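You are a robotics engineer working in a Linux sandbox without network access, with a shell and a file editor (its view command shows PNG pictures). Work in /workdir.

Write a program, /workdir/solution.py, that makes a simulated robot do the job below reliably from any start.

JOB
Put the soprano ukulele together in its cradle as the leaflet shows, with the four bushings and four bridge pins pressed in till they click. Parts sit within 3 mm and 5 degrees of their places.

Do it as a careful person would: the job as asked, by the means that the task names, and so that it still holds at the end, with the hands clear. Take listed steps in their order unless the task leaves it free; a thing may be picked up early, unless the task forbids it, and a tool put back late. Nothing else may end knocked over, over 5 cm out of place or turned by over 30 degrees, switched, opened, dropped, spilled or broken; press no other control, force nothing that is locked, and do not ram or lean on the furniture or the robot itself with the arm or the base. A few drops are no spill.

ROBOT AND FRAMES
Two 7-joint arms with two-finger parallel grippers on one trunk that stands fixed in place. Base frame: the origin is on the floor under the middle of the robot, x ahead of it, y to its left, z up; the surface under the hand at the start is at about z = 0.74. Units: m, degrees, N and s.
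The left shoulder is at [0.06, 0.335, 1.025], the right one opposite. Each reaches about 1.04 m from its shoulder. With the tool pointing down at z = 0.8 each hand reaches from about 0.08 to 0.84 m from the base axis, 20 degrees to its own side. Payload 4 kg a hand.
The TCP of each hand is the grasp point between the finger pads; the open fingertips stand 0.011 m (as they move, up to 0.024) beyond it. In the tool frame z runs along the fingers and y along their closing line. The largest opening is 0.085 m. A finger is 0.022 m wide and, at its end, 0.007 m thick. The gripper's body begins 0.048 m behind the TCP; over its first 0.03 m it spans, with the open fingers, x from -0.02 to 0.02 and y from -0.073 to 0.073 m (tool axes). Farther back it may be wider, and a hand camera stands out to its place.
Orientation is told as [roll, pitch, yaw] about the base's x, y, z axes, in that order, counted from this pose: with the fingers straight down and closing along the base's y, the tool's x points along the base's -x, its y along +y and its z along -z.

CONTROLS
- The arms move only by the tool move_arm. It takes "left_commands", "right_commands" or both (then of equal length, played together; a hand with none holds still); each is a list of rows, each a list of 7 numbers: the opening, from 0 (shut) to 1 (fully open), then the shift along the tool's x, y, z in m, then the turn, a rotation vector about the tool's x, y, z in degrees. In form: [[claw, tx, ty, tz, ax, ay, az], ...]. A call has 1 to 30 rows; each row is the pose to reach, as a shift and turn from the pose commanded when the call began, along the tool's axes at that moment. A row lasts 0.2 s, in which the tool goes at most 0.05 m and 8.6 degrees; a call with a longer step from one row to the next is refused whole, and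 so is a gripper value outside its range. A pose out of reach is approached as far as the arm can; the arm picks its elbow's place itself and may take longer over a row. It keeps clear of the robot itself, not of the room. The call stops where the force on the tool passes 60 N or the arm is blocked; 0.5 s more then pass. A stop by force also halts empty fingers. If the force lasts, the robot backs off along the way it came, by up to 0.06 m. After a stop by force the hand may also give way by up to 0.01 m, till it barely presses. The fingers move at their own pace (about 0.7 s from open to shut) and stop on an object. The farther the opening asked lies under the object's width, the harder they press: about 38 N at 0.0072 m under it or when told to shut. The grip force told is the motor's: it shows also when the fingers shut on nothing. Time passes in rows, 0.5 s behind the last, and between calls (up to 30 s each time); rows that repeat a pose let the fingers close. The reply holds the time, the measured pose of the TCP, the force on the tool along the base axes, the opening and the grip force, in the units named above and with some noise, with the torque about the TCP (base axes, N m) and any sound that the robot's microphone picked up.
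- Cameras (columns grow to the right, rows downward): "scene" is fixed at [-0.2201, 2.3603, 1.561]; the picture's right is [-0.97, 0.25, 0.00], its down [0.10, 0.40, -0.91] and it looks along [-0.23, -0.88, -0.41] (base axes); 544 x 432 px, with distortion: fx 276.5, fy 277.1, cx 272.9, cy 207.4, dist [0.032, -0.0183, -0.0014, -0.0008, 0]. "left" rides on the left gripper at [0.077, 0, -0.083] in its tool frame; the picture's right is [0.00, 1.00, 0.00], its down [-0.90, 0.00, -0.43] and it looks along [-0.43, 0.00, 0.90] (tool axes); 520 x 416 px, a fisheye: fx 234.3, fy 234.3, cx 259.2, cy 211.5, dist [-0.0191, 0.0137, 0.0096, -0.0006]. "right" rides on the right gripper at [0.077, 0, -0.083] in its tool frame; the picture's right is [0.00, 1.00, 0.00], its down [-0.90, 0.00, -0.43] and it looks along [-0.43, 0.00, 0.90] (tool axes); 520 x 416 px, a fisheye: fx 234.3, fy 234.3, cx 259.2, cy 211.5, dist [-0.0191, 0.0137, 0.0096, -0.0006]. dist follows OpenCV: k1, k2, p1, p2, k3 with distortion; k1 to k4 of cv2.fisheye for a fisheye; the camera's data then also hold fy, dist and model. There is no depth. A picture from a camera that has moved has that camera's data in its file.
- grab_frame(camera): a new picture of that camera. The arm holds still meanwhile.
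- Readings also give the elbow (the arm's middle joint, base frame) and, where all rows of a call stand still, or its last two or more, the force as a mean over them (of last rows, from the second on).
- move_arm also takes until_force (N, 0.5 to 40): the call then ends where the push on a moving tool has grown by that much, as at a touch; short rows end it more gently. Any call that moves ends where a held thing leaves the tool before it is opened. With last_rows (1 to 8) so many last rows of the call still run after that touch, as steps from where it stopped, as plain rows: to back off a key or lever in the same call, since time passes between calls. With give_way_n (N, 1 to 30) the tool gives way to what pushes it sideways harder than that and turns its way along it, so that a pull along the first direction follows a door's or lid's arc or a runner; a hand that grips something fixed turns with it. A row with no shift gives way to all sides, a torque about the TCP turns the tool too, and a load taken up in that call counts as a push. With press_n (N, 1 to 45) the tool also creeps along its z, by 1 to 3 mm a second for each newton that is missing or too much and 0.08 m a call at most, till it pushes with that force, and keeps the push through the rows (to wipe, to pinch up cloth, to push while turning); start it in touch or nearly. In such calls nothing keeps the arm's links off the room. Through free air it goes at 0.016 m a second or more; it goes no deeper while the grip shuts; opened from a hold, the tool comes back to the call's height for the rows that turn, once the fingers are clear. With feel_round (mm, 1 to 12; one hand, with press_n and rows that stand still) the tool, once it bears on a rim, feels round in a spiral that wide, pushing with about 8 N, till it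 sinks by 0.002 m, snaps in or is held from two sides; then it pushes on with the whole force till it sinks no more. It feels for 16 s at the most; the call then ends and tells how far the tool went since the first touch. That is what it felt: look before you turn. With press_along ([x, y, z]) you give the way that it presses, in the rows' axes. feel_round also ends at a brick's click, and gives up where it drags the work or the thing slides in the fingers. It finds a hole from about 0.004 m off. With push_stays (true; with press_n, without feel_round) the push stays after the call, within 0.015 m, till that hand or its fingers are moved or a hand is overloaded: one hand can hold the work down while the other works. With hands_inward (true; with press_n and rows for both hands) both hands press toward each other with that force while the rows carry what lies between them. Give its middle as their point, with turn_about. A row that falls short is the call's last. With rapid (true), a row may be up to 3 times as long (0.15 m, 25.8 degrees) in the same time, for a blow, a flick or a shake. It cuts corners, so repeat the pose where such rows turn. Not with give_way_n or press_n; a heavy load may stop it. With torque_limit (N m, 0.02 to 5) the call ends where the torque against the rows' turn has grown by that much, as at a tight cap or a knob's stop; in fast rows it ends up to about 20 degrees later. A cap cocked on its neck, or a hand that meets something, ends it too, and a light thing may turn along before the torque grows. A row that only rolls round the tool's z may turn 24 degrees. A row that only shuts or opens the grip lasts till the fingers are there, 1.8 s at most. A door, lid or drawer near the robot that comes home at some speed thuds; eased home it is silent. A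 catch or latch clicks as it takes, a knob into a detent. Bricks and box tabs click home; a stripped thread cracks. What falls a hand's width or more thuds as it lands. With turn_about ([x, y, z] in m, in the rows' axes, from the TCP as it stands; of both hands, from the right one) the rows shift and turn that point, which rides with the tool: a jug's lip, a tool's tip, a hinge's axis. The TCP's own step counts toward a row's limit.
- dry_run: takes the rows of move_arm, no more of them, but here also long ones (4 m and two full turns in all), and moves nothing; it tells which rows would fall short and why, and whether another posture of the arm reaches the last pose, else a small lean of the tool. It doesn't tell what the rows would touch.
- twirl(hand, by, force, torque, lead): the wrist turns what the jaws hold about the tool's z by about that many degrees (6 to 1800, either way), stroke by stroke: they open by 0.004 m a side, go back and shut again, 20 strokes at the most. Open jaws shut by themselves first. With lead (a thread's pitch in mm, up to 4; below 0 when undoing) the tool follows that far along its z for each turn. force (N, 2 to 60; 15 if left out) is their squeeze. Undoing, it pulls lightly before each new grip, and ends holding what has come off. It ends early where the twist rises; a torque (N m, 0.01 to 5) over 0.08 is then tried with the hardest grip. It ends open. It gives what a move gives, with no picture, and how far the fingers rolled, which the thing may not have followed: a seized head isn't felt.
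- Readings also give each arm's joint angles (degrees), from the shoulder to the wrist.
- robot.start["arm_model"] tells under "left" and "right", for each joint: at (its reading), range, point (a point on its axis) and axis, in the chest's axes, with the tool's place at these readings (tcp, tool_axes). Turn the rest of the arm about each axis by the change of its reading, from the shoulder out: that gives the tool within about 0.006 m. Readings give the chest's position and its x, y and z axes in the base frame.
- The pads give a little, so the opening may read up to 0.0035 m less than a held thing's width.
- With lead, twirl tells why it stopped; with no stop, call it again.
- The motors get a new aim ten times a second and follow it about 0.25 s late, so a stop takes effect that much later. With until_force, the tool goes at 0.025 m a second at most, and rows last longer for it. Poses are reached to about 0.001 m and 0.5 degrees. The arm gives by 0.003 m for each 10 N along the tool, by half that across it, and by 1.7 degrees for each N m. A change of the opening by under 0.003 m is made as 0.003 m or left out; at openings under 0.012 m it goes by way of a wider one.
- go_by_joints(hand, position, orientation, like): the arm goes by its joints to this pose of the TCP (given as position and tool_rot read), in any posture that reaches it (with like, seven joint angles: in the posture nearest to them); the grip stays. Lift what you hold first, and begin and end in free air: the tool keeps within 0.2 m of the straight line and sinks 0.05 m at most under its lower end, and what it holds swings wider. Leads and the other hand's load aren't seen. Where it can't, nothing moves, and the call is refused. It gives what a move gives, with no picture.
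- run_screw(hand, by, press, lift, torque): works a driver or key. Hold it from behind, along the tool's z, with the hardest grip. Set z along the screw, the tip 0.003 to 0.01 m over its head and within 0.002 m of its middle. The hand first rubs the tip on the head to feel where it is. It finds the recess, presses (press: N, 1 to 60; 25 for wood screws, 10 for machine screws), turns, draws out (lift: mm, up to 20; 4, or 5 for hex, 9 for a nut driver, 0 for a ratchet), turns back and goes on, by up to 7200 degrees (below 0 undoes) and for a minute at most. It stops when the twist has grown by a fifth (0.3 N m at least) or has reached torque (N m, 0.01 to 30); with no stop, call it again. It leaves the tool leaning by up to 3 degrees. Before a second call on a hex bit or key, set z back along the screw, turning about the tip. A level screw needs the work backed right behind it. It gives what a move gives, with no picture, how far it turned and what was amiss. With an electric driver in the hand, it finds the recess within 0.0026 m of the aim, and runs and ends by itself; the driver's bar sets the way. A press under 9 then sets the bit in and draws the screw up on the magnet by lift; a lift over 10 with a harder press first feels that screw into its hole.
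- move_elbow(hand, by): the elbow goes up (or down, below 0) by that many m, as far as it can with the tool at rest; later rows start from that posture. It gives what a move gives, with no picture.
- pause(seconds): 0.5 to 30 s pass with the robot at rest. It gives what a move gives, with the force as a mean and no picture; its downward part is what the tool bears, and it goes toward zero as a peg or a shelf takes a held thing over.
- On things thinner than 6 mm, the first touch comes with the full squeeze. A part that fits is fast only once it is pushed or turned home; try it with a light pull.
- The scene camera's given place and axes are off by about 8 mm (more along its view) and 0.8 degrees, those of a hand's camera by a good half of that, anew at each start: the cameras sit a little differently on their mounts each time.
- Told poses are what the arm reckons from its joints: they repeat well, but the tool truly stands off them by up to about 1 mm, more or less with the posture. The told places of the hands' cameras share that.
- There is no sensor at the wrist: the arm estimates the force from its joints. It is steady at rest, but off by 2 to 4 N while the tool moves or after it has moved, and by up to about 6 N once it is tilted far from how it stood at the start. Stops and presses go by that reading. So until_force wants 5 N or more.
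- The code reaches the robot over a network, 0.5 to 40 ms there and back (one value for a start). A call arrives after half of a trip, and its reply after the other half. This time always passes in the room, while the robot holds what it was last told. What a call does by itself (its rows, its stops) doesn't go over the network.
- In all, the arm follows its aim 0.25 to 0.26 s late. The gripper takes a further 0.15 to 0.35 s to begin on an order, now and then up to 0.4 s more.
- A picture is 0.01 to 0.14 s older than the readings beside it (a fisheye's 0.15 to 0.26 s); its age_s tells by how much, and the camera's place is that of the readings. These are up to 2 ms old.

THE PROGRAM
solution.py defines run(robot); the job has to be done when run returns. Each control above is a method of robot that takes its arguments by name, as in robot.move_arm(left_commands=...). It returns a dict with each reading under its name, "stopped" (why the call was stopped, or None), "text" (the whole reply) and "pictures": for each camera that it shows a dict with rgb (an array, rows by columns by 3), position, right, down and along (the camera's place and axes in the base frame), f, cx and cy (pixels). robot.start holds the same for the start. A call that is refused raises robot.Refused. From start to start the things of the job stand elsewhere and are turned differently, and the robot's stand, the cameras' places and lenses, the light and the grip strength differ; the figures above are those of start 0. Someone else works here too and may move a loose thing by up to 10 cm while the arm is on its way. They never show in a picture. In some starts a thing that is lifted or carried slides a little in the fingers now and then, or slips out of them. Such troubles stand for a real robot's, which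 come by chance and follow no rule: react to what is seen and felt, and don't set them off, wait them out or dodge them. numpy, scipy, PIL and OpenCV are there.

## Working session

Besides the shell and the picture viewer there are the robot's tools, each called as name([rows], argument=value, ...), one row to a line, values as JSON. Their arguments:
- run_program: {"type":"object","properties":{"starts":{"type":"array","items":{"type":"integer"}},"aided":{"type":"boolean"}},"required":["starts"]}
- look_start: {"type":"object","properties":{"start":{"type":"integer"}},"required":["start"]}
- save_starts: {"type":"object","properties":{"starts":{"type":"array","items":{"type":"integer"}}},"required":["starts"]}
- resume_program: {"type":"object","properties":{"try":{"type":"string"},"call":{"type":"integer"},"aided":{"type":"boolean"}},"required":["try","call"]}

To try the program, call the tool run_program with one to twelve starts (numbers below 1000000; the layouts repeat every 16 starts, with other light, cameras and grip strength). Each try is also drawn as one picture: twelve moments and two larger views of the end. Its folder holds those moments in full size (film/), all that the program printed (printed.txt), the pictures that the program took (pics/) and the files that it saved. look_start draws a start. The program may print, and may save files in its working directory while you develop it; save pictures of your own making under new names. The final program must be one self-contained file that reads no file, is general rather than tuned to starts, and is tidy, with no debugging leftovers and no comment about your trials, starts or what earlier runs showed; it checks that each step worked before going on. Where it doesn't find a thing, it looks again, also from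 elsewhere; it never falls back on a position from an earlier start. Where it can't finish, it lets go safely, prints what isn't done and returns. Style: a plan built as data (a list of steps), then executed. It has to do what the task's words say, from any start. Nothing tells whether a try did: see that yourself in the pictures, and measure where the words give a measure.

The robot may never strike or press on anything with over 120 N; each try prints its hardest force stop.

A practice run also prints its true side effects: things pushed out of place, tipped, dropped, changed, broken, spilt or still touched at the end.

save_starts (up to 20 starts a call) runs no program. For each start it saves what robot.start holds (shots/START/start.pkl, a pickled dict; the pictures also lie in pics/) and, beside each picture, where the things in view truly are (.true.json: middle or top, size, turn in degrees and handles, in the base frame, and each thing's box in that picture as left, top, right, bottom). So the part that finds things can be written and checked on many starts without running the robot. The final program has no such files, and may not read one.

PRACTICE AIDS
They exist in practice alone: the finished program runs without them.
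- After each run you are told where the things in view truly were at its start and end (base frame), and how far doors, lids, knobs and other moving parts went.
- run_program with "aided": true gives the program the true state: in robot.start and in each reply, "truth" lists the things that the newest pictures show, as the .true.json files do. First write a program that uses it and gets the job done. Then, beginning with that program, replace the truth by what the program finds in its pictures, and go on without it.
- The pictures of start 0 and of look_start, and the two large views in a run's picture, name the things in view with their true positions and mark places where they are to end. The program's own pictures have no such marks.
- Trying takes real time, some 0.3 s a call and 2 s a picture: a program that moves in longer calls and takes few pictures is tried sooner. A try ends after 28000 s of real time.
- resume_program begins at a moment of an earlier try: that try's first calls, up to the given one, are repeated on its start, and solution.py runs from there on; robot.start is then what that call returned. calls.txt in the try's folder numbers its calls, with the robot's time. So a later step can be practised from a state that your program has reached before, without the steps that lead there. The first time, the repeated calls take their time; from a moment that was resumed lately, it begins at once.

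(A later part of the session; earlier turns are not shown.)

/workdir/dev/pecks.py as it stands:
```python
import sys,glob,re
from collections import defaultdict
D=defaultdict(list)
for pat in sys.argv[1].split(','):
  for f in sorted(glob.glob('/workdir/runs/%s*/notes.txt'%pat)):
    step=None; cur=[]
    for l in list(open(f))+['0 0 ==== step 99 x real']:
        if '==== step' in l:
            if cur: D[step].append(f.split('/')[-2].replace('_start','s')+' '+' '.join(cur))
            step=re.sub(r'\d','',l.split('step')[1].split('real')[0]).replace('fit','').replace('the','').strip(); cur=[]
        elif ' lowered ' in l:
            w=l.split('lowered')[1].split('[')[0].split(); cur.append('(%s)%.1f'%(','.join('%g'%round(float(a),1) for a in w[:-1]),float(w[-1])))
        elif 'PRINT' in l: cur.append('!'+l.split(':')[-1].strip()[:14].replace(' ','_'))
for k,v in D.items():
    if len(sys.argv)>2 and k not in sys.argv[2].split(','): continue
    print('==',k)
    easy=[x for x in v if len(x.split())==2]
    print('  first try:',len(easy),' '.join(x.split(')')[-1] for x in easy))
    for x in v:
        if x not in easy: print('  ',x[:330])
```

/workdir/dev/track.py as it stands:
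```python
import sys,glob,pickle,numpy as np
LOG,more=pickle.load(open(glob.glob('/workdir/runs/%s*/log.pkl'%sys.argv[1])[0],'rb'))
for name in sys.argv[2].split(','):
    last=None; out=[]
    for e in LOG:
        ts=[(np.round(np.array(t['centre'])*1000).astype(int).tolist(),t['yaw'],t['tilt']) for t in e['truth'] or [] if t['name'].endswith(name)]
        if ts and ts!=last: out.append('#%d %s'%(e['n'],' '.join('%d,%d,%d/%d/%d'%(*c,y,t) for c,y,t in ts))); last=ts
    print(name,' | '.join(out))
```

```bash
cd /workdir; for s in 13 9 0; do python3 dev/track.py 036_start$s body,bridge,workboard | cut -c1-900; done; grep -A14 "step 21" runs/036_start13/notes.txt | cut -c1-140
```

```text
body #0 633,55,784/-90/0 | #20 633,56,784/-90/0 | #27 633,55,784/-90/0 | #61 633,56,784/-90/0 | #83 634,56,784/-91/0
bridge #0 770,250,765/-90/0 | #63 572,117,840/-90/0 | #64 633,118,826/-90/0 | #65 633,119,812/-89/0 | #71 633,119,812/-90/0 | #77 633,118,812/-90/0 | #83 635,119,812/-91/0 | #90 636,119,812/-91/0 | #97 636,118,812/-91/0 | #99 636,119,812/-92/0
workboard #0 685,-80,767/-90/0
body #0 583,105,784/-90/0 | #32 583,106,784/-90/0 | #54 583,105,784/-90/0 | #80 584,104,784/-90/0 | #86 584,105,784/-91/0 | #92 585,104,784/-91/0
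bridge #0 720,300,765/-90/0 | #60 524,169,836/-90/0 | #61 583,169,821/-90/3 | #62 583,168,812/-90/0 | #68 583,168,812/-89/0 | #74 582,167,812/-90/0 | #76 583,167,812/-90/0 | #80 584,167,812/-90/0 | #86 586,167,812/-91/0
workboard #0 635,-30,767/-90/0
body #0 583,105,784/-90/0 | #68 584,105,784/-90/0 | #74 583,105,784/-90/0 | #78 584,105,784/-90/0 | #81 584,105,784/-91/0
bridge #0 720,300,765/-90/0 | #60 523,169,840/-90/0 | #61 583,169,824/-90/0 | #62 584,168,812/-90/0 | #81 586,168,812/-91/0 | #95 586,168,812/-92/0
workboard #0 635,-30,767/-90/0
 619  866.7 ==== step 21 check the bridge, the saddle, the pins and the neck real 603
 629  883.6 base body [ 0.24 -0.85  0.03 -0.05 -0.02  0.01] [0.79 0.95] #102
 629  883.6 inspect bridge [ 3.1   0.2   0.35  0.16 -0.77 -2.03] [0.72 0.7 ] #102
 629  883.6 misfit 3.16 0.35 2.17
 629  883.6 PRINT the bridge has left its place
 629  883.6 inspect saddle [-0.08  0.36  1.17 -0.42  0.68  0.18] [0.97 1.  ] #102
 629  883.6 misfit 0.35 1.17 0.82
 629  883.6 inspect pin [-0.6  -0.03  0.83  0.    0.    0.  ] [0.4  0.68] #102
 629  883.6 misfit 0.60 0.83 0.00
 629  883.6 inspect pin [ 0.23 -0.29  2.49  0.    0.    0.  ] [0.53 0.47] #102
 629  883.6 misfit 0.37 2.49 0.00
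 629  883.6 inspect pin [ 0.81 -0.27  2.47  0.    0.    0.  ] [0.56 0.63] #102
 629  883.6 misfit 0.86 2.47 0.00
 629  883.6 inspect pin [1.05 0.18 2.57 0.   0.   0.  ] [0.57 0.47] #102
 629  883.6 misfit 1.06 2.57 0.00
```

```bash
cd /workdir && python3 dev/pecks.py 036 | cut -c1-260; grep -h "leant\|JUMP\|thud" runs/036*/notes.txt | cut -c1-140; awk '/==== step 16/{f=1} f' runs/036_start13/notes.txt | grep -v "hold pin\|heard\|examine\|poised" | cut -c1-150 | head -40
```

```text
== neck
  first try: 7 0.4 -0.2 0.0 0.2 -0.2 -0.6 0.3
   036s5 !the_right_hand !it_is_not_wher (0,0,0)-0.2
== fretboard
  first try: 7 -0.0 2.4 0.7 0.5 1.7 1.2 0.1
   036s0 (0,0,0)5.5 (1.1,0,0)5.9 (-1.1,0,0)0.6
== nut
  first try: 3 1.8 1.0 1.0
   036s0 (0,0,0)8.0 (0,0.4,0)7.9 (0,0,1)7.9 (0,0.4,1)7.8 (0,-0.4,0)1.9
   036s12 (0,0,0)8.8 (0,0.4,0)1.3
   036s14 (0,0,0)8.4 (0,0.4,0)8.3 (0,0,1)8.4 (0,0.4,1)8.3 (0,-0.4,0)1.1
   036s8 (0,0,0)9.1 (0,0.4,0)4.2 (0,0,1)9.1 (0,0.4,1)9.1 (0,-0.4,0)1.7
   036s9 (0,0,0)7.8 (0,0.4,0)2.9
== bushing
  first try: 29 1.6 2.1 2.2 1.9 1.8 1.5 2.1 1.7 1.9 1.7 2.3 1.8 2.0 1.2 1.1 1.8 1.1 1.3 1.6 1.8 2.0 1.5 1.6 2.2 1.8 2.0 1.9 1.7 2.2
   036s13 (-0.5,0,0)14.5 (-1.6,0,0)1.4
   036s14 (-0.5,0,0)13.4 (-1.6,0,0)1.1
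   036s5 (-0.5,0,0)15.7 (-1.6,0,0)15.5 (0.6,-0,0)1.9
== bridge
  first try: 7 0.2 0.2 0.7 0.4 -0.0 -0.2 -0.4
   036s9 (0,0,0)3.4 (1.1,0,0)2.3
== saddle
  first try: 5 0.3 0.6 0.8 1.0 -0.3
   036s0 (-0.3,0,0)4.3 (-0.3,-0.5,0)4.8 (-0.3,0,0.7)4.7 (-1.2,0,0)4.8 (-0.3,-0.5,0.7)4.5 (-1.2,-0.5,0)4.3 (-0.3,0.5,0)4.5 (-1.2,0,0.7)4.5 (-1.2,-0.5,0.7)4.5 (-0.3,0.5,0.7)4.5 (-1.2,0.5,0)4.3 (-1.2,0.5,0.7)4.7 (-0.3,0,-0.7)4.7 (-0.3,-1,0)4.5 (0.6,0,0)4.7 (-0.3,
   036s13 (-0.3,0,0)4.7 (-0.3,-0.5,0)0.4
   036s9 (-0.3,0,0)4.6 (-0.3,-0.5,0)4.8 (-0.3,0,0.7)4.8 (-1.2,0,0)4.9 (-0.3,-0.5,0.7)4.7 (-1.2,-0.5,0)4.7 (-0.3,0.5,0)4.8 (-1.2,0,0.7)4.8 (-1.2,-0.5,0.7)4.7 (-0.3,0.5,0.7)4.7 (-1.2,0.5,0)4.1 (-1.2,0.5,0.7)4.2 (-0.3,0,-0.7)4.7 (-0.3,-1,0)4.7 (0.6,0,0)4.6 (-0.3,
== pin
  first try: 22 8.3 7.7 7.8 10.8 11.3 7.1 11.4 7.3 8.1 7.1 9.0 7.0 8.5 7.0 7.7 7.5 7.4 7.6 6.7 8.3 9.3 9.5
   036s12 (0,0,0)16.9 (0,0.9,0)7.8
   036s13 (0,0,0)14.8 (0,0.9,0)9.6
   036s13 (0,0,0)15.8 (0,0.9,0)7.2
   036s13 (0,0,0)15.6 (0,0.9,0)11.9
   036s14 (0,0,0)18.1 (0,0.9,0)13.7 !it_is_not_in_i !it_is_not_wher (0,0,0)9.0
   036s14 (0,0,0)19.7 (0,0.9,0)17.5 (-0,-0.9,0)18.3 (-0.8,0.5,0)17.4 (0.8,-0.5,0)17.7 (-0.8,-0.5,0)17.8 (0.8,0.5,0)17.8 (0,0,0)20.4 (1.3,0,0)20.4 (-1.3,0,0)20.3 (0.7,1.1,0)18.0 (-0.7,-1.1,0)18.7 (-0.7,1.1,0)17.8 (0.7,-1.1,0)18.4 !it_does_not_go (0,0,0)7.2
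   036s15 !something_is_i (0,0,0)7.3
   036s8 (0,0,0)17.1 (0,0.9,0)17.0 (-0,-0.9,0)16.9 (-0.8,0.5,0)11.4
   036s9 (0,0,0)15.7 (0,0.9,0)9.5
   036s9 (0,0,0)15.5 (0,0.9,0)6.9
== check  bushings,  nut and  fretboard
  first try: 2 036s0 !753_1001.2_PRI 036s9 !680__900.0_PRI
== check  bridge,  saddle,  pins and  neck
  first try: 4 036s12 !613__857.4_PRI 036s13 !629__883.6_PRI 036s14 !824_1098.6_PRI 036s9 !690__917.1_PRI
   036s0 !763_1019.7_PRI !763_1019.7_PRI
 405  521.7 ==== step 16 fit pin 1 real 352
 412  533.6 floor 1.17 [-0.9 -0.3  6.4]
 414  536.0 grip 6.80 -0.82
 424  551.6 base bridge [-0.88 -1.55 -0.46  0.01  0.01  0.14] [0.74 0.85 0.43] #76
 426  555.4 lowered 0 0 0 7.30 [-2.4  3.9  9.3] [ 7.29 -0.51 -0.6  -0.1   0.12  0.14]
 435  567.5 base bridge [ 0.72  0.85 -0.37 -0.01 -0.02 -0.26] [0.82 0.77] #78
 438  573.0 touch 6.00 0.00 [ 1.9 -0.2  2.1]
 439  579.1 pushed 26 -1.00 0.00 [-2.8  0.8 26.2] 31.10 True
 441  581.1 ==== step 17 fit pin 2 real 395
 448  592.5 floor 0.83 [-0.1 -1.3  3.1]
 450  594.8 grip 6.80 0.20
 460  607.5 base bridge [-0.31 -1.58 -0.4   0.03 -0.   -0.05] [0.72 0.79 0.65] #82
 462  611.1 lowered 0 0 0 14.85 [-1.8  3.   7.6] [14.77 -0.19 -1.6   0.33  0.27  0.16]
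 465  615.4 lowered 0.00 0.90 0 9.55 [-2.9  4.4 12.3] [ 9.52 -0.23 -0.8  -0.27 -0.03  0.16]
 466  616.3 again 7.75 [-2.3  4.1  9.3] [ 7.71 -0.25 -0.87 -0.27 -0.24  0.1 ]
 475  627.1 base bridge [ 2.65  1.78 -0.58  0.    0.01 -0.92] [0.73 0.71] #84
 478  632.6 touch 6.52 0.00 [0.6 0.1 2.7]
 479  637.6 pushed 26 5.52 0.00 [-0.8  0.1  3.8] 33.30 False
 481  644.5 pushed 33 -1.48 0.00 [-4.9  2.  29.6] 31.20 True
 483  646.5 ==== step 18 fit pin 3 real 452
 490  666.9 floor -1.13 [-1.1 -0.6  5.6]
 492  669.1 grip 25.20 -1.03
 506  691.4 floor -0.52 [-2.2  0.4  9. ]
 508  693.8 grip 7.20 -0.90
 518  707.4 base bridge [-0.39 -1.76 -0.51  0.02  0.01 -0.05] [0.73 0.72 0.88] #89
 523  713.3 lowered 0 0 0 15.84 [-2.7  4.1  8.9] [15.81  0.61 -0.72  0.07  0.22 -0.19]
 529  720.2 lowered 0.00 0.90 0 7.23 [-1.7  4.2  9.5] [ 7.22 -0.21 -0.55  0.08 -0.18  0.22]
 538  731.1 base bridge [ 1.21  1.36 -0.24  0.01  0.03 -0.25] [0.75 0.74] #91
 541  736.6 touch 5.87 0.00 [ 0.5 -0.7  1.7]
 542  742.5 pushed 26 -0.23 0.00 [-1.5  0.1  3.9] 30.70 True
 544  744.5 ==== step 19 fit pin 4 real 525
 551  759.7 floor -0.70 [-1.3 -0.6  4.2]
 553  762.1 grip 24.80 -1.03
 568  789.6 floor 0.17 [-3.3  0.4 10.7]
 570  792.2 grip 6.80 -0.62
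 580  806.6 base bridge [-0.62 -1.47 -0.46  0.02 -0.01 -0.1 ] [0.74 0.71 0.68] #96
 585  812.6 lowered 0 0 0 15.62 [-2.3  4.2 10.1] [15.59 -0.27 -1.07  0.02  0.58 -0.05]
 591  819.3 lowered 0.00 0.90 0 11.92 [-1.8  5.3  9.1] [11.87 -0.18 -1.25  0.02 -0.02 -0.09]
 592  820.8 again 10.22 [-3.1  7.4 13.5] [10.19 -0.47 -0.92 -0.08  0.17 -0.04]
 601  832.1 base bridge [ 0.65  1.63 -0.75  0.    0.02  0.09] [0.7  0.69] #98
```

```bash
cd /workdir && wc -l src/* dev/*.py dev/*.sh && cat src/10_geometry* src/40_hand*
```

```text
    84 src/10_geometry.py
   307 src/20_vision.py
   124 src/30_shapes.py
   160 src/33_kit.py
   166 src/35_search.py
   228 src/40_hand.py
   144 src/50_bench.py
   451 src/60_work.py
    30 src/90_run.py
    42 dev/base0.py
    55 dev/base1.py
     5 dev/crop.py
     4 dev/d3.py
    87 dev/devtools.py
    45 dev/e.py
    11 dev/e1.py
    24 dev/e10.py
    46 dev/e11.py
    46 dev/e12.py
    14 dev/e13.py
    14 dev/e14.py
    31 dev/e2.py
    71 dev/e3.py
    42 dev/e4.py
     7 dev/e5.py
    30 dev/e6.py
    15 dev/e7.py
    48 dev/e8.py
    61 dev/e9.py
     4 dev/ed.py
    90 dev/edge.py
    85 dev/harness.py
    25 dev/kin.py
    89 dev/m_all.py
    21 dev/m_body.py
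    11 dev/mont.py
    20 dev/pecks.py
    13 dev/pinmap.py
    12 dev/pins.py
    11 dev/pinview.py
     2 dev/r.py
     8 dev/show.py
    45 dev/sift_cal.py
    18 dev/t.py
     6 dev/t2.py
    13 dev/t_dbg.py
    12 dev/t_lean.py
     8 dev/t_ortho.py
    11 dev/t_roll.py
    18 dev/t_search.py
    10 dev/t_tint.py
     8 dev/track.py
    47 dev/vis.py
     5 dev/build.sh
     7 dev/go.sh
  2991 total
import copy
import re
from collections import namedtuple
from dataclasses import dataclass, field
from functools import cached_property, reduce
from itertools import combinations, product

import cv2
import numpy as np
from scipy import ndimage, optimize
from scipy.spatial.transform import Rotation


# ---------------------------------------------------------------- geometry

X, Y, Z = np.eye(3)


def pose(position=(0, 0, 0), rotation=np.eye(3)):
    T = np.eye(4)
    T[:3, :3], T[:3, 3] = rotation, position
    return T


def shift(x=0.0, y=0.0, z=0.0):
    return pose((x, y, z))


def turn(axis, degrees):
    """A turn about a unit axis through the origin."""
    a = np.radians(degrees)
    K = np.array([[0, -axis[2], axis[1]], [axis[2], 0, -axis[0]], [-axis[1], axis[0], 0]])
    return pose(rotation=np.eye(3) + np.sin(a) * K + (1 - np.cos(a)) * K @ K)


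def nudge(six):
    """The pose given by a shift and a rotation vector in degrees."""
    return pose(six[:3], Rotation.from_rotvec(six[3:6], degrees=True).as_matrix())


def as_six(T):
    return np.r_[T[:3, 3], Rotation.from_matrix(T[:3, :3]).as_rotvec(degrees=True)]


def inv(T):
    return pose(-T[:3, :3].T @ T[:3, 3], T[:3, :3].T)


def apply(T, points):
    return np.asarray(points, float) @ T[:3, :3].T + T[:3, 3]


def norm(vectors):
    return np.sqrt(np.einsum("...i,...i", vectors, vectors))


def unit(vectors):
    return vectors / (norm(vectors)[..., None] + 1e-12)


def angle_between(a, b):
    return np.degrees(np.arccos(np.clip(unit(a) @ unit(b), -1, 1)))


def heading(vector):
    return np.degrees(np.arctan2(vector[1], vector[0]))


def gap_between(A, B):
    """How far apart two poses are: (millimetres, degrees)."""
    six = as_six(inv(A) @ B)
    return norm(six[:3]), norm(six[3:])


def roll_of(T):
    """The share of a turn that is about its own z, from -180 to 180 degrees."""
    return np.degrees(np.arctan2(T[1, 0] - T[0, 1], T[0, 0] + T[1, 1]))


def at_height(T, z):
    return shift(z=z - T[2, 3]) @ T


DOWN = turn(Y, 180)     # the tool pointing down, its camera on the robot's side


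# ---------------------------------------------------------------- arms and hands

class Trouble(Exception):
    """A step did not work out."""


class Lost(Trouble):
    """A part is not where it was thought to be."""


class Doubtful(Lost):
    """What was taken for a part may be none."""


def hand_underside(opening):
    """Points, in the tool's frame, on those faces of the hand that look toward its fingertips."""
    tip, half = fingertip(opening), opening / 2
    faces = [(-12, 12, half, half + 8.5, tip), (-10, 10, half, half + 15, tip - 5), (-15, 15, 0, half + 24, tip - 36),
             (-20, 20, 0, half + 37, tip - 44), (-21, 21, 0, 74, -48), (0, 102, 0, 26, -58), (-62, 0, 0, 40, -78)]
    return np.array([(x, side * y, z) for x0, x1, y0, y1, z in faces for side in (-1, 1)
                     for x in np.linspace(x0, x1, 9) for y in np.linspace(y0, y1, 7)])


class Arm:
    """The joints of one arm, for choosing postures that are far from their limits."""

    EASY = np.array([-10, 55, -35, 70, 30, 65, 0])
    SCALE = np.array([120, 120, 50, 200, 80, 200, 500])
    LOW = np.array([-110, 0, -110, 24, -120, 22, -155])
    HIGH = np.array([90, 95, 60, 130, 120, 102, 155])

    def __init__(self, model, chest):
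        self.at, self.range = np.array(model["at"]), np.array(model["range"])
        self.points = np.array(model["point"]) * 1000 + chest
        self.axes = unit(np.array(model["axis"]))
        self.tool = pose(np.array(model["tcp"]) * 1000 + chest,
                         Rotation.from_matrix(np.array(model["tool_axes"]).T).as_matrix())
        self.shoulder = self.points[1]
        self.wrist = apply(inv(self.tool), self.points[5])
        self.hand_sense = np.sign(self.axes[6] @ self.tool[:3, 2])

    def forward(self, joints):
        T = np.eye(4)
        for point, axis, angle in zip(self.points, self.axes, joints - self.at):
            step = turn(axis, angle)
            step[:3, 3] = point - step[:3, :3] @ point
            T = T @ step
        return T @ self.tool

    def stretch(self, tool):
        """How far the wrist is from the shoulder."""
        return norm(apply(tool, self.wrist) - self.shoulder)

    def posture(self, tool, seeds=None):
        """The easiest joint angles for a pose of the tool, and how awkward they are."""
        def strain(joints):
            miss = as_six(inv(tool) @ self.forward(joints))
            beyond = np.maximum(self.LOW - joints, 0) + np.maximum(joints - self.HIGH, 0)
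            return np.r_[miss[:3], 3 * miss[3:], (joints - self.EASY) / self.SCALE, beyond / 8]

        if seeds is None:
            seeds = [np.r_[self.EASY[:6], roll] for roll in (-120, 0, 120)]
        low, high = self.range[:, 0] + 3, self.range[:, 1] - 3
        best = min((optimize.least_squares(strain, np.clip(seed, low + 1, high - 1), bounds=(low, high),
                                           ftol=1e-3, max_nfev=40) for seed in seeds), key=lambda r: r.cost)
        return best.x, 2 * best.cost


class Hand:
    """One arm with its gripper and camera."""

    def __init__(self, robot, side):
        self.robot, self.side = robot, side
        start = robot.start
        self.arm = Arm(start["arm_model"][side], np.array(start["chest position"]) * 1000)
        self.offset = np.zeros(3)       # from the arm's readings to the places told for its camera
        self.balance = np.ones(3)
        self.clicked = False
        self.load = self.held = None    # the part that it holds, and that part's pose in the tool's frame
        self.least_gap = 0.0            # a narrower gap means that it has lost the part
        self.read(start)
        self.aim, self.opening = self.tool, min(self.gap, 85)
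        self.first_view = View(start["pictures"][side], self)
        self.told_mount = inv(self.tool) @ self.first_view.told
        self.mount = self.told_mount

    def read(self, reply):
        rotation = Rotation.from_euler("xyz", reply[f"{self.side}_tool_rot"], degrees=True).as_matrix()
        self.tool = pose(np.array(reply[f"{self.side}_position"]) * 1000 + self.offset, rotation) @ DOWN
        self.gap = reply[f"{self.side}_finger_gap"] * 1000
        self.force = np.array(reply[f"{self.side}_ft_force"])
        self.joints = np.array(reply[f"{self.side}_joint angles"])
        self.elbow = reply[f"{self.side}_elbow"][2] * 1000
        self.reply = reply
        self.clicked |= bool(re.search(r"heard:.*(snap|click)", reply.get("text", "")))
        return reply

    def order(self, control, **arguments):
        try:
            return self.read(control(**arguments))
        except self.robot.Refused as refusal:
            raise Trouble(f"the robot refused a move ({refusal})") from None

    def look(self):
        view = View(self.robot.grab_frame(camera=self.side)["pictures"][self.side], self)
        self.tool = view.tool
        return view

    def learn_told_mount(self, readings, views):
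        """Finds how the places told for the camera follow from the arm's readings."""
        terms = np.vstack([np.c_[T[:3, :3], np.eye(3)] for T in readings] + [0.05 * np.eye(6)[3:]])
        gaps = np.concatenate([view.told[:3, 3] - T[:3, 3] for T, view in zip(readings, views)] + [np.zeros(3)])
        answer = np.linalg.lstsq(terms, gaps, rcond=None)[0]
        turns = Rotation.from_matrix([(inv(T) @ view.told)[:3, :3] for T, view in zip(readings, views)])
        self.told_mount = self.mount = pose(answer[:3], turns.mean().as_matrix())
        self.offset, self.aim = self.offset + answer[3:], pose(answer[3:]) @ self.aim
        self.tool = views[-1].tool

    def play(self, path, gain=0.4, **options):
        """Runs rows through some poses, and keeps track of the pose that the arm now aims at."""
        rows = [[self.opening / 85, *(as_six(inv(self.aim) @ T) * [0.001, 0.001, 0.001, 1, 1, 1]).tolist()]
                for T in path]
        reply = self.order(self.robot.move_arm, **{f"{self.side}_commands": rows}, **options)
        self.aim = path[-1]
        if reply["stopped"]:
            self.aim = self.tool
        elif norm(self.force) < 10:
            off = as_six(inv(self.aim) @ self.tool)
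            self.aim = self.aim @ nudge(off * (1.0 if norm(off[:3]) > 0.9 or norm(off[3:]) > 1 else gain))
        if self.load and (self.gap < self.least_gap or "left the tool" in str(reply["stopped"])):
            self.load = None
            raise Lost("it slipped out of the fingers")
        return reply

    def follow(self, path, **options):
        """Goes through some poses, until it is stopped or falls short."""
        for first in range(0, len(path), 30):
            rows = path[first:first + 30]
            reply = self.play(rows, **options)
            distance, angle = gap_between(self.tool, rows[-1])
            if reply["stopped"] or distance > 12 or angle > 1.5:
                break

    def way_to(self, target, pace=35.0, swing=7.0):
        """Poses along the straight way to a pose, so many millimetres and degrees apart.

        It rolls the way round that the last joint allows.
        """
        way = inv(self.aim) @ target
        roll = roll_of(way)
        tilt = as_six(way @ turn(Z, -roll))
        if abs(roll) > 90 or abs(roll) > 10 and abs(self.joints[6] + self.arm.hand_sense * roll) > 110:
            wanted = self.arm.hand_sense * (self.arm.posture(target)[0][6] - self.joints[6])
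            roll += 360.0 * round((wanted - roll) / 360)
        count = int(np.ceil(max(norm(tilt[:3]) / pace, np.hypot(norm(tilt[3:]), roll) / swing, 1e-3)))
        return [self.aim @ nudge(tilt * k / count) @ turn(Z, roll * k / count) for k in range(1, count + 1)]

    def move(self, target, opening=None, pace=35.0, settle=1, **options):
        """Goes straight to a pose, and stays there for some rows to settle."""
        if opening is not None:
            self.opening = opening
        self.follow(self.way_to(target, pace) + [target] * settle, **options)

    def poise(self, target, **options):
        """Goes to a pose as exactly as it can, with the elbow well above the bench."""
        self.move(target, settle=2, **options)
        if self.elbow < self.arm.shoulder[2] - 60:
            self.order(self.robot.move_elbow, hand=self.side, by=0.1)
            note("elbow", self.elbow, self.joints, as_six(inv(target) @ self.tool))
        for _ in range(3):
            if gap_between(self.tool, target)[0] > 0.35 and not self.reply["stopped"]:
                self.play([target] * 2, gain=0.7)

    def travel(self, target, height, opening=None):
        """Goes up to a height, over to a pose and down to it."""
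        if self.tool[2, 3] < height - 3:
            self.move(self.in_reach(at_height(self.aim, height), 719), settle=0)
        over = self.in_reach(at_height(target, max(height, target[2, 3])), 719)
        if max(gap_between(self.aim, over)) > 3:
            self.move(over, opening, settle=0)
        if gap_between(self.tool, over)[1] > 3 and not self.reply["stopped"]:
            note("JUMP", self.joints, gap_between(self.tool, over))
            self.rise(70)
            self.jump(self.in_reach(shift(z=70) @ over))
        self.move(target, opening, pace=20, settle=3)
        if gap_between(self.tool, target)[0] > 5 or gap_between(self.tool, target)[1] > 3:
            raise Trouble(f"the {self.side} hand did not get where it was sent")

    def jump(self, target, joints=None):
        """Goes by its joints to a pose, in an easy posture."""
        if joints is None:
            joints = self.arm.posture(target)[0]
        angles = Rotation.from_matrix((target @ DOWN)[:3, :3]).as_euler("xyz", degrees=True)
        self.order(self.robot.go_by_joints, hand=self.side, orientation=angles.tolist(), like=joints.tolist(),
                   position=((target[:3, 3] - self.offset) / 1000).tolist())
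        self.aim = self.tool

    def fingers(self, opening):
        self.opening, self.load = min(opening, 85), None
        self.play([self.aim] * 2)

    def lower(self, target, force=7.0, pace=1.5):
        """Goes to a pose until it meets some force, and tells how far above the pose it stands."""
        self.move(target, pace=pace, until_force=force)
        return self.tool[2, 3] - target[2, 3]

    def rise(self, distance, pace=20.0, **options):
        self.move(self.in_reach(shift(z=distance) @ self.tool, 719), pace=pace, **options)

    def in_reach(self, tool, stretch=700):
        """The pose, drawn level toward the shoulder as far as needed."""
        while self.arm.stretch(tool) > stretch:
            tool = pose(5 * unit((self.arm.shoulder - apply(tool, self.arm.wrist)) * (1, 1, 0))) @ tool
        return tool

    def leaning(self, tool, pivot, stretch=716, pitching=6):
        """The pose, leaned about a point of the tool as far as needed to reach it, mostly by pitching."""
        def leaned(angles):
            return tool @ pose(pivot) @ nudge(np.r_[0, 0, 0, angles, 0]) @ inv(pose(pivot))

        angles = np.zeros(2)
        while self.arm.stretch(leaned(angles)) > stretch and norm(angles) < 40:
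            slope = np.array([self.arm.stretch(leaned(angles + d)) - self.arm.stretch(leaned(angles))
                              for d in 0.1 * np.eye(2)])
            angles -= 0.25 * unit(slope * (1, pitching))
        return leaned(angles)
```

```bash
cd /workdir && cat src/33_kit* src/50_bench*
```

```text
# ---------------------------------------------------------------- the parts and the workboard

# Mixes of the logarithms of red, green and blue in which a material stands out in any light.
PALE, YELLOW, REDDISH = (0, 0, 1), (0, 0.7, -0.7), (2.2, -2.8, 0.15)


def ring(radius, x=0.0, first=0):
    """Offsets (x, y, spin) at a point and round it."""
    return [(x, 0, 0)] + [(x + radius * np.cos(a), radius * np.sin(a), 0)
                          for a in np.radians(first + np.array([0, 180, 60, 240, 120, 300]))]


def grid(xs, ys, spins, count):
    """So many offsets (x, y, spin) mixed from some values of each, which are given with the likeliest first."""
    return sorted(product(xs, ys, spins),
                  key=lambda o: (1.5 * xs.index(o[0])) ** 2 + ys.index(o[1]) ** 2 + (1.5 * spins.index(o[2])) ** 2)[:count]


@dataclass(eq=False)
class Kind:
    """A kind of part: how it looks, how it may lie and how it is held."""
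    name: str
    side: str               # the hand that fits it
    count: int
    shape: Shape
    tint: tuple
    grip: tuple             # x, y, z of the fingertips' middle and the yaw of the tool
    width: float            # between the fingers
    holders: tuple = ()     # where the workboard's holders take it, in the body's frame
    tip: float = 0.0        # how far it is tipped about its x when it is taken
    lyings: tuple = (0,)    # how far it may be tipped about its x when it lies about
    period: int = 360       # the turn about its z that leaves it the same, 0 if any does
    least: float = 0.5      # the share of its edges that pictures have to confirm
    in_hand: Shape = None   # how it looks between the fingers, if that is different
    glints: tuple = ()      # pale details that could be taken for small parts
    tries: tuple = (ring(1.1),) * 2     # rounds of offsets at which it is tried in its place

    @property
    def long(self):
        return np.ptp(self.shape.corners[:, 1]) > 100

    @property
    def slides(self):
        """Shifts along a long part, over which its looks and its grip change little."""
        return [shift(y=y) for y in ((0, -8, 8, -16, 16, -24, 24) if self.long else (0,))]

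    def lying(self, tip):
        """Its pose when it lies tipped on a floor, with its middle over the origin."""
        corners = apply(turn(X, tip), self.shape.corners)
        middle = (corners.min(0) + corners.max(0)) / 2
        return shift(-middle[0], -middle[1], -corners[:, 2].min()) @ turn(X, tip)


BODIES = Kind("body", None, 1, BODY, None, None, None)
NECKS = Kind("neck", "right", 1, NECK, REDDISH, (0, -95, -14, -90), 38.0, [(144.8, -108.1, -15.1)], lyings=(0, 4),
             least=0.6, glints=[solid.corners for solid in NECK_KEYS + NECK_DOWELS + NECK_POSTS])
FRETBOARDS = Kind("fretboard", "left", 1, FRETBOARD, REDDISH, (0, 110, -4.3, 90), 40.0, [(152, -45.7, -40)],
                  least=0.55, glints=[prism([(21, y - 1), (21, y + 1)], 1, 0) for y in FRETS])
NUTS = Kind("nut", "right", 1, bone_block(*NUT_SIZE), PALE, (0, 0, -4.5, 180), 5.2, [(142, -425.6, -36.3)], period=180,
            in_hand=held_bone_block(*NUT_SIZE),
            tries=(grid([0], [0, 0.4, -0.4, -0.8, 0.8, -1.2, 1.2], [0, 1, -1], 12),) * 2)
BUSHINGS = Kind("bushing", "right", 4, BUSHING, YELLOW, (0, 0, -4.5, 180), 12.3,
                [(-53, -390.6, -40.1), (-23, -435.6, -40.1), (7, -390.6, -40.1), (37, -435.6, -40.1)], period=0,
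                tries=(ring(1.1, -0.5, 180),) * 2)
BRIDGES = Kind("bridge", "left", 1, BRIDGE, REDDISH, (0, 0, -6.5, 180), 26.0, [(137, 239.4, -39.1)], least=0.35)
SADDLES = Kind("saddle", "left", 1, bone_block(*SADDLE_SIZE), PALE, (0, 0, -4, 180), 3.2, [(-23, 199.4, -37.3)],
               period=180, in_hand=held_bone_block(*SADDLE_SIZE),
               tries=(grid([-0.3, -1.2, 0.6], [0, -0.5, 0.5, -1, 1], [0, 0.7, -0.7], 24),) * 2)
PINS = Kind("pin", "left", 4, PIN, PALE, (0, -7, -3.6, 90), 7.0, tip=83, lyings=(83,), period=0, least=0.55,
            in_hand=HELD_PIN, tries=(ring(0.9, 0, 90), ring(1.3, 0, 0)))
KINDS = [NECKS, FRETBOARDS, BRIDGES, NUTS, SADDLES, BUSHINGS, PINS]


@dataclass(eq=False)
class Part:
    """One part, and where it was last seen."""
    kind: Kind
    pose: np.ndarray
    fitted: bool = False
    sureness: float = 1.0

    @property
    def middle(self):
        return apply(self.pose, self.kind.shape.middle)

    def overlaps(self, other):
        """Whether both would be one and the same part."""
        return other.kind is self.kind and norm(other.middle - self.middle) < 0.8 * self.kind.width


def box(x0, x1, y0, y1):
    return np.array([(x0, y0), (x1, y0), (x1, y1), (x0, y1)], float)


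def disc(radius, x=0.0, y=0.0):
    return lathed([(radius, 0)], x, y)[:, :2]


def both_sides(half_outline):
    return np.vstack([half_outline, np.array(half_outline)[::-1] * (-1, 1)])


# Outlines and heights, in the body's frame, of the workboard and what is fixed to it.
BOARD, TABLE = -55.2, -68.2
FIXTURES = [
    (box(-98.5, 202, -471, 288), BOARD),
    (both_sides(BODY_OUTLINE), 0),
    *[(disc(5.5, side * x, y), -35) for side in (-1, 1) for x, y in ((91.5, 107), (46, 162), (60.5, 10), (64, -46))],
    (box(-7, 7, -317, -276), -13.5),
    (box(138, 152, -350, -308), -28),
    *[(box(x - 4, x + 4, -106, -94), -47) for x in (131.5, 158.5)],
    *[(box(124, 180, y - 4, y + 4), -45) for y in (-13, 127)],
    (box(134, 150, -434, -417), -47),
    *[(disc(4, x, y), -47) for x, y, _ in BUSHINGS.holders],
    *[(box(x - 4, x + 4, 222, 257), -47) for x in (117, 157)],
    (box(-35, -11, 191, 208), -47),
    (box(-81.7, 54.3, 239, 259), -46.5),
]


class Relief:
    """A map of how high the workboard, its fixtures and some parts stand."""

    CELL, CORNER, SIZE = 0.5, np.array([-320, -640]), np.array([1280, 2360])

    def __init__(self, board, parts):
        self.board, self.parts = board, parts
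        outlines = list(FIXTURES)
        for part in parts:
            outlines += [(hull(corners), corners[:, 2].max())
                         for corners in part.kind.shape.solids_at(inv(board) @ part.pose)]
        self.heights = np.full(self.SIZE[::-1], TABLE, np.float32)
        for outline, top in sorted(outlines, key=lambda item: item[1]):
            cv2.fillPoly(self.heights, [np.int32((outline - self.CORNER) / self.CELL * 16)], float(top), shift=4)

    def under(self, points):
        """The height in the room of what lies under some points."""
        cells = np.rint((apply(inv(self.board), points)[..., :2] - self.CORNER) / self.CELL)
        cells = np.clip(cells, 0, self.SIZE - 1).astype(int)
        return self.heights[cells[..., 1], cells[..., 0]] + self.board[2, 3]

    def gap(self, points):
        """By how much the lowest of some points clears what is under it."""
        return (points[..., 2] - self.under(points)).min(-1)

    def leaves_room(self, tool, opening):
        """Whether a hand would stand clear of everything, the leaflet behind the workboard included."""
        points = apply(tool, hand_underside(opening))
        x, _, z = apply(inv(self.board), points).T
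        return self.gap(points) > -2 and (x < 226 + 0.4 * (z - TABLE)).all()

    def in_sight(self, eye, point):
        return self.gap(point + np.arange(8, 120)[:, None] * unit(eye - point)) > 0

    def on_bench(self, points):
        """Whether points lie clear of the leaflet and of the things beyond the workboard's ends."""
        x, y, _ = np.moveaxis(apply(inv(self.board), points), -1, 0)
        return (-280 < x) & (x < 245) & (-570 < y) & (y < 460)


# ---------------------------------------------------------------- the bench and the cameras

CLEAR = 55.0                    # an empty hand passes over everything with its TCP this high
SPRUCE = np.array([163, 134, 84])


def above(frame, x, y, z, yaw=0.0):
    """The tool pointing down at a point of a frame; at yaw 0 its camera is on the -x side."""
    return frame @ shift(x, y, z) @ turn(Z, yaw) @ DOWN


class Bench:
    """The two hands and what they know of the work."""

    def __init__(self, robot):
        self.hands = {side: Hand(robot, side) for side in ("left", "right")}
        self.board = None               # the frame of the body as it was found in its cradle
        self.parts, self.views = [], []
        self.doubts = []                # parts that did not show where they were thought to be

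    def height(self, z):
        return self.board[2, 3] + z

    def relief(self, without=None):
        return Relief(self.board, [part for part in self.parts if part is not without])

    @property
    def decoys(self):
        """What has been taken for a part more than once, and was none."""
        return [a for a, b in combinations(self.doubts, 2) if a.overlaps(b)]

    def loose(self, kind):
        return [part for part in self.parts if part.kind is kind and not part.fitted]

    def missing(self, kind):
        return max(kind.count - sum(part.kind is kind for part in self.parts), 0)

    def park(self, hand):
        side = 1 if hand.side == "left" else -1
        spot = shift(400, side * 480, self.height(200)) @ turn(Z, side * 45) @ DOWN
        if gap_between(hand.tool, spot)[0] > 20:
            hand.travel(spot, self.height(120))

    def take_hand(self, side):
        """One hand, with the other out of its way."""
        for other in self.hands.values():
            if other.side != side:
                self.park(other)
        return self.hands[side]

    def find_body(self):
        top = 740 - TABLE
        score, body = max((spot_body(hand.first_view, top) for hand in self.hands.values()), key=lambda f: f[0])
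        for hand in self.hands.values():
            if score < 0.6:
                hand.move(shift(550, 150 * np.sign(hand.tool[1, 3]), 1080) @ DOWN)
                score, body = spot_body(hand.look(), top)
        if score < 0.6:
            raise Trouble("the body is not in sight")
        self.board = body

    def tune_camera(self, side):
        """Learns how a camera sits on its hand and how it renders colours, from views of the body."""
        hand = self.take_hand(side)
        sign = 1 if side == "left" else -1
        readings, views = [], []
        for x, y, z, yaw, lean in ((50, 0, 90, 0, 0), (0, 50, 70, 90, 0), (0, 20, 110, 90, 20), (-40, 0, 70, 180, 0)):
            spot = above(self.board, x, sign * (y + 40), z, sign * yaw) @ turn(Y, lean)
            hand.travel(hand.in_reach(spot), self.height(CLEAR), 85)
            readings.append(hand.tool)
            views.append(hand.look())
        hand.learn_told_mount(readings, views)

        colours, seen = views[0].colours(Plot(self.board, (-45, 45), (40, 100), 3).points)
        hand.balance = hand.balance * SPRUCE / np.median(colours[seen], 0)
        fingers = [(view, finger_shape(view.gap), lambda x: inv(hand.mount @ nudge(x)) @ DOWN) for view in views]
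        x, _ = refine(fingers, [4, 4, 2, 0, 0, 0], (16, 12, 8, 5, 3))
        hand.mount = hand.mount @ nudge(x)

        body = spot_body(views[0], self.height(0), self.board)[1]
        marks = [(view, BODY, lambda x, tool=view.tool: inv(tool @ hand.mount @ nudge(x)) @ body @ nudge(x[6:]))
                 for view in views]
        x, counts = refine(marks + fingers, [5, 5, 5, 0.6, 0.6, 0.6, 5, 5, 3, 0, 0, 3], (10, 8, 6, 4, 3, 2, 2))
        seen, fitting = np.sum(counts, 0)
        if fitting < 0.6 * seen:
            raise Trouble(f"the {side} camera's views of the body do not agree")
        hand.mount, self.board = hand.mount @ nudge(x), body @ nudge(x[6:])

    def look_from(self, hand, spots):
        """Pictures with the tool over some points of the workboard, each given with a yaw."""
        views = []
        for x, y, z, yaw in spots:
            hand.travel(hand.in_reach(above(self.board, x, y, z, yaw)), self.height(max(z, CLEAR)), 85)
            views.append(hand.look())
        return views

    def survey(self, side, aside=0):
        """Takes pictures of one hand's half of the bench."""
        near, far = (110, 330) if side == "left" else (-140, -400)
        spots = [(50, near, 180), (50, far, 180), (-40, far, 0), (-40, near, 0)]
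        self.views += self.look_from(self.take_hand(side), [(x - aside, y + aside, 110, yaw) for x, y, yaw in spots])

    def take_stock(self, kinds=KINDS):
        """Finds the parts that are not known yet in the pictures of the latest surveys."""
        for kind in kinds:
            self.parts += in_holders(self.views, kind, self.relief())[:self.missing(kind)]
        for kind in kinds:
            if self.missing(kind):
                self.parts += lying_about(self.views, kind, self.missing(kind), self.relief(), self.decoys)
        self.views = []

    def search_near(self, kind, point):
        """Looks for a part round a point, from close by and from two sides."""
        x, y, _ = apply(inv(self.board), point)
        views = self.look_from(self.take_hand(kind.side), [(min(x, 120) - 40, y - 25, 70, 180), (x + 40, y + 25, 70, 0)])
        floor = apply(self.board, (x, y, BOARD))
        self.parts += (in_holders(views, kind, self.relief())
                       or lying_about(views, kind, 1, self.relief(), self.decoys, floor, 220))

    def notice_pins(self, view, point):
        """Finds anew, in a picture from close by, the pins that lie round a point."""
        near = [pin for pin in self.loose(PINS) if norm(pin.middle - point) < 50]
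        relief = Relief(self.board, [part for part in self.parts if part not in near])
        for found in lying_about([view], PINS, 3, relief, floor=point - 3 * Z, reach=50):
            known = min(near, key=lambda pin: norm(pin.middle - found.middle), default=None)
            if known and norm(known.middle - found.middle) < 10:
                near.remove(known)
                known.pose, known.sureness = found.pose, found.sureness
            elif found.sureness > 0.4:
                self.parts.append(found)

    def locate(self, kind):
        """Makes sure that a loose part of a kind is known, looking all over the bench if need be."""
        for aside in (0, 60, -50):
            for side in sorted(self.hands, key=lambda side: side != kind.side):
                if not self.loose(kind):
                    self.survey(side, aside)
                    self.take_stock([kind])
            if self.loose(kind):
                return
            self.doubts = []
        raise Trouble(f"no {kind.name} is in sight")
```

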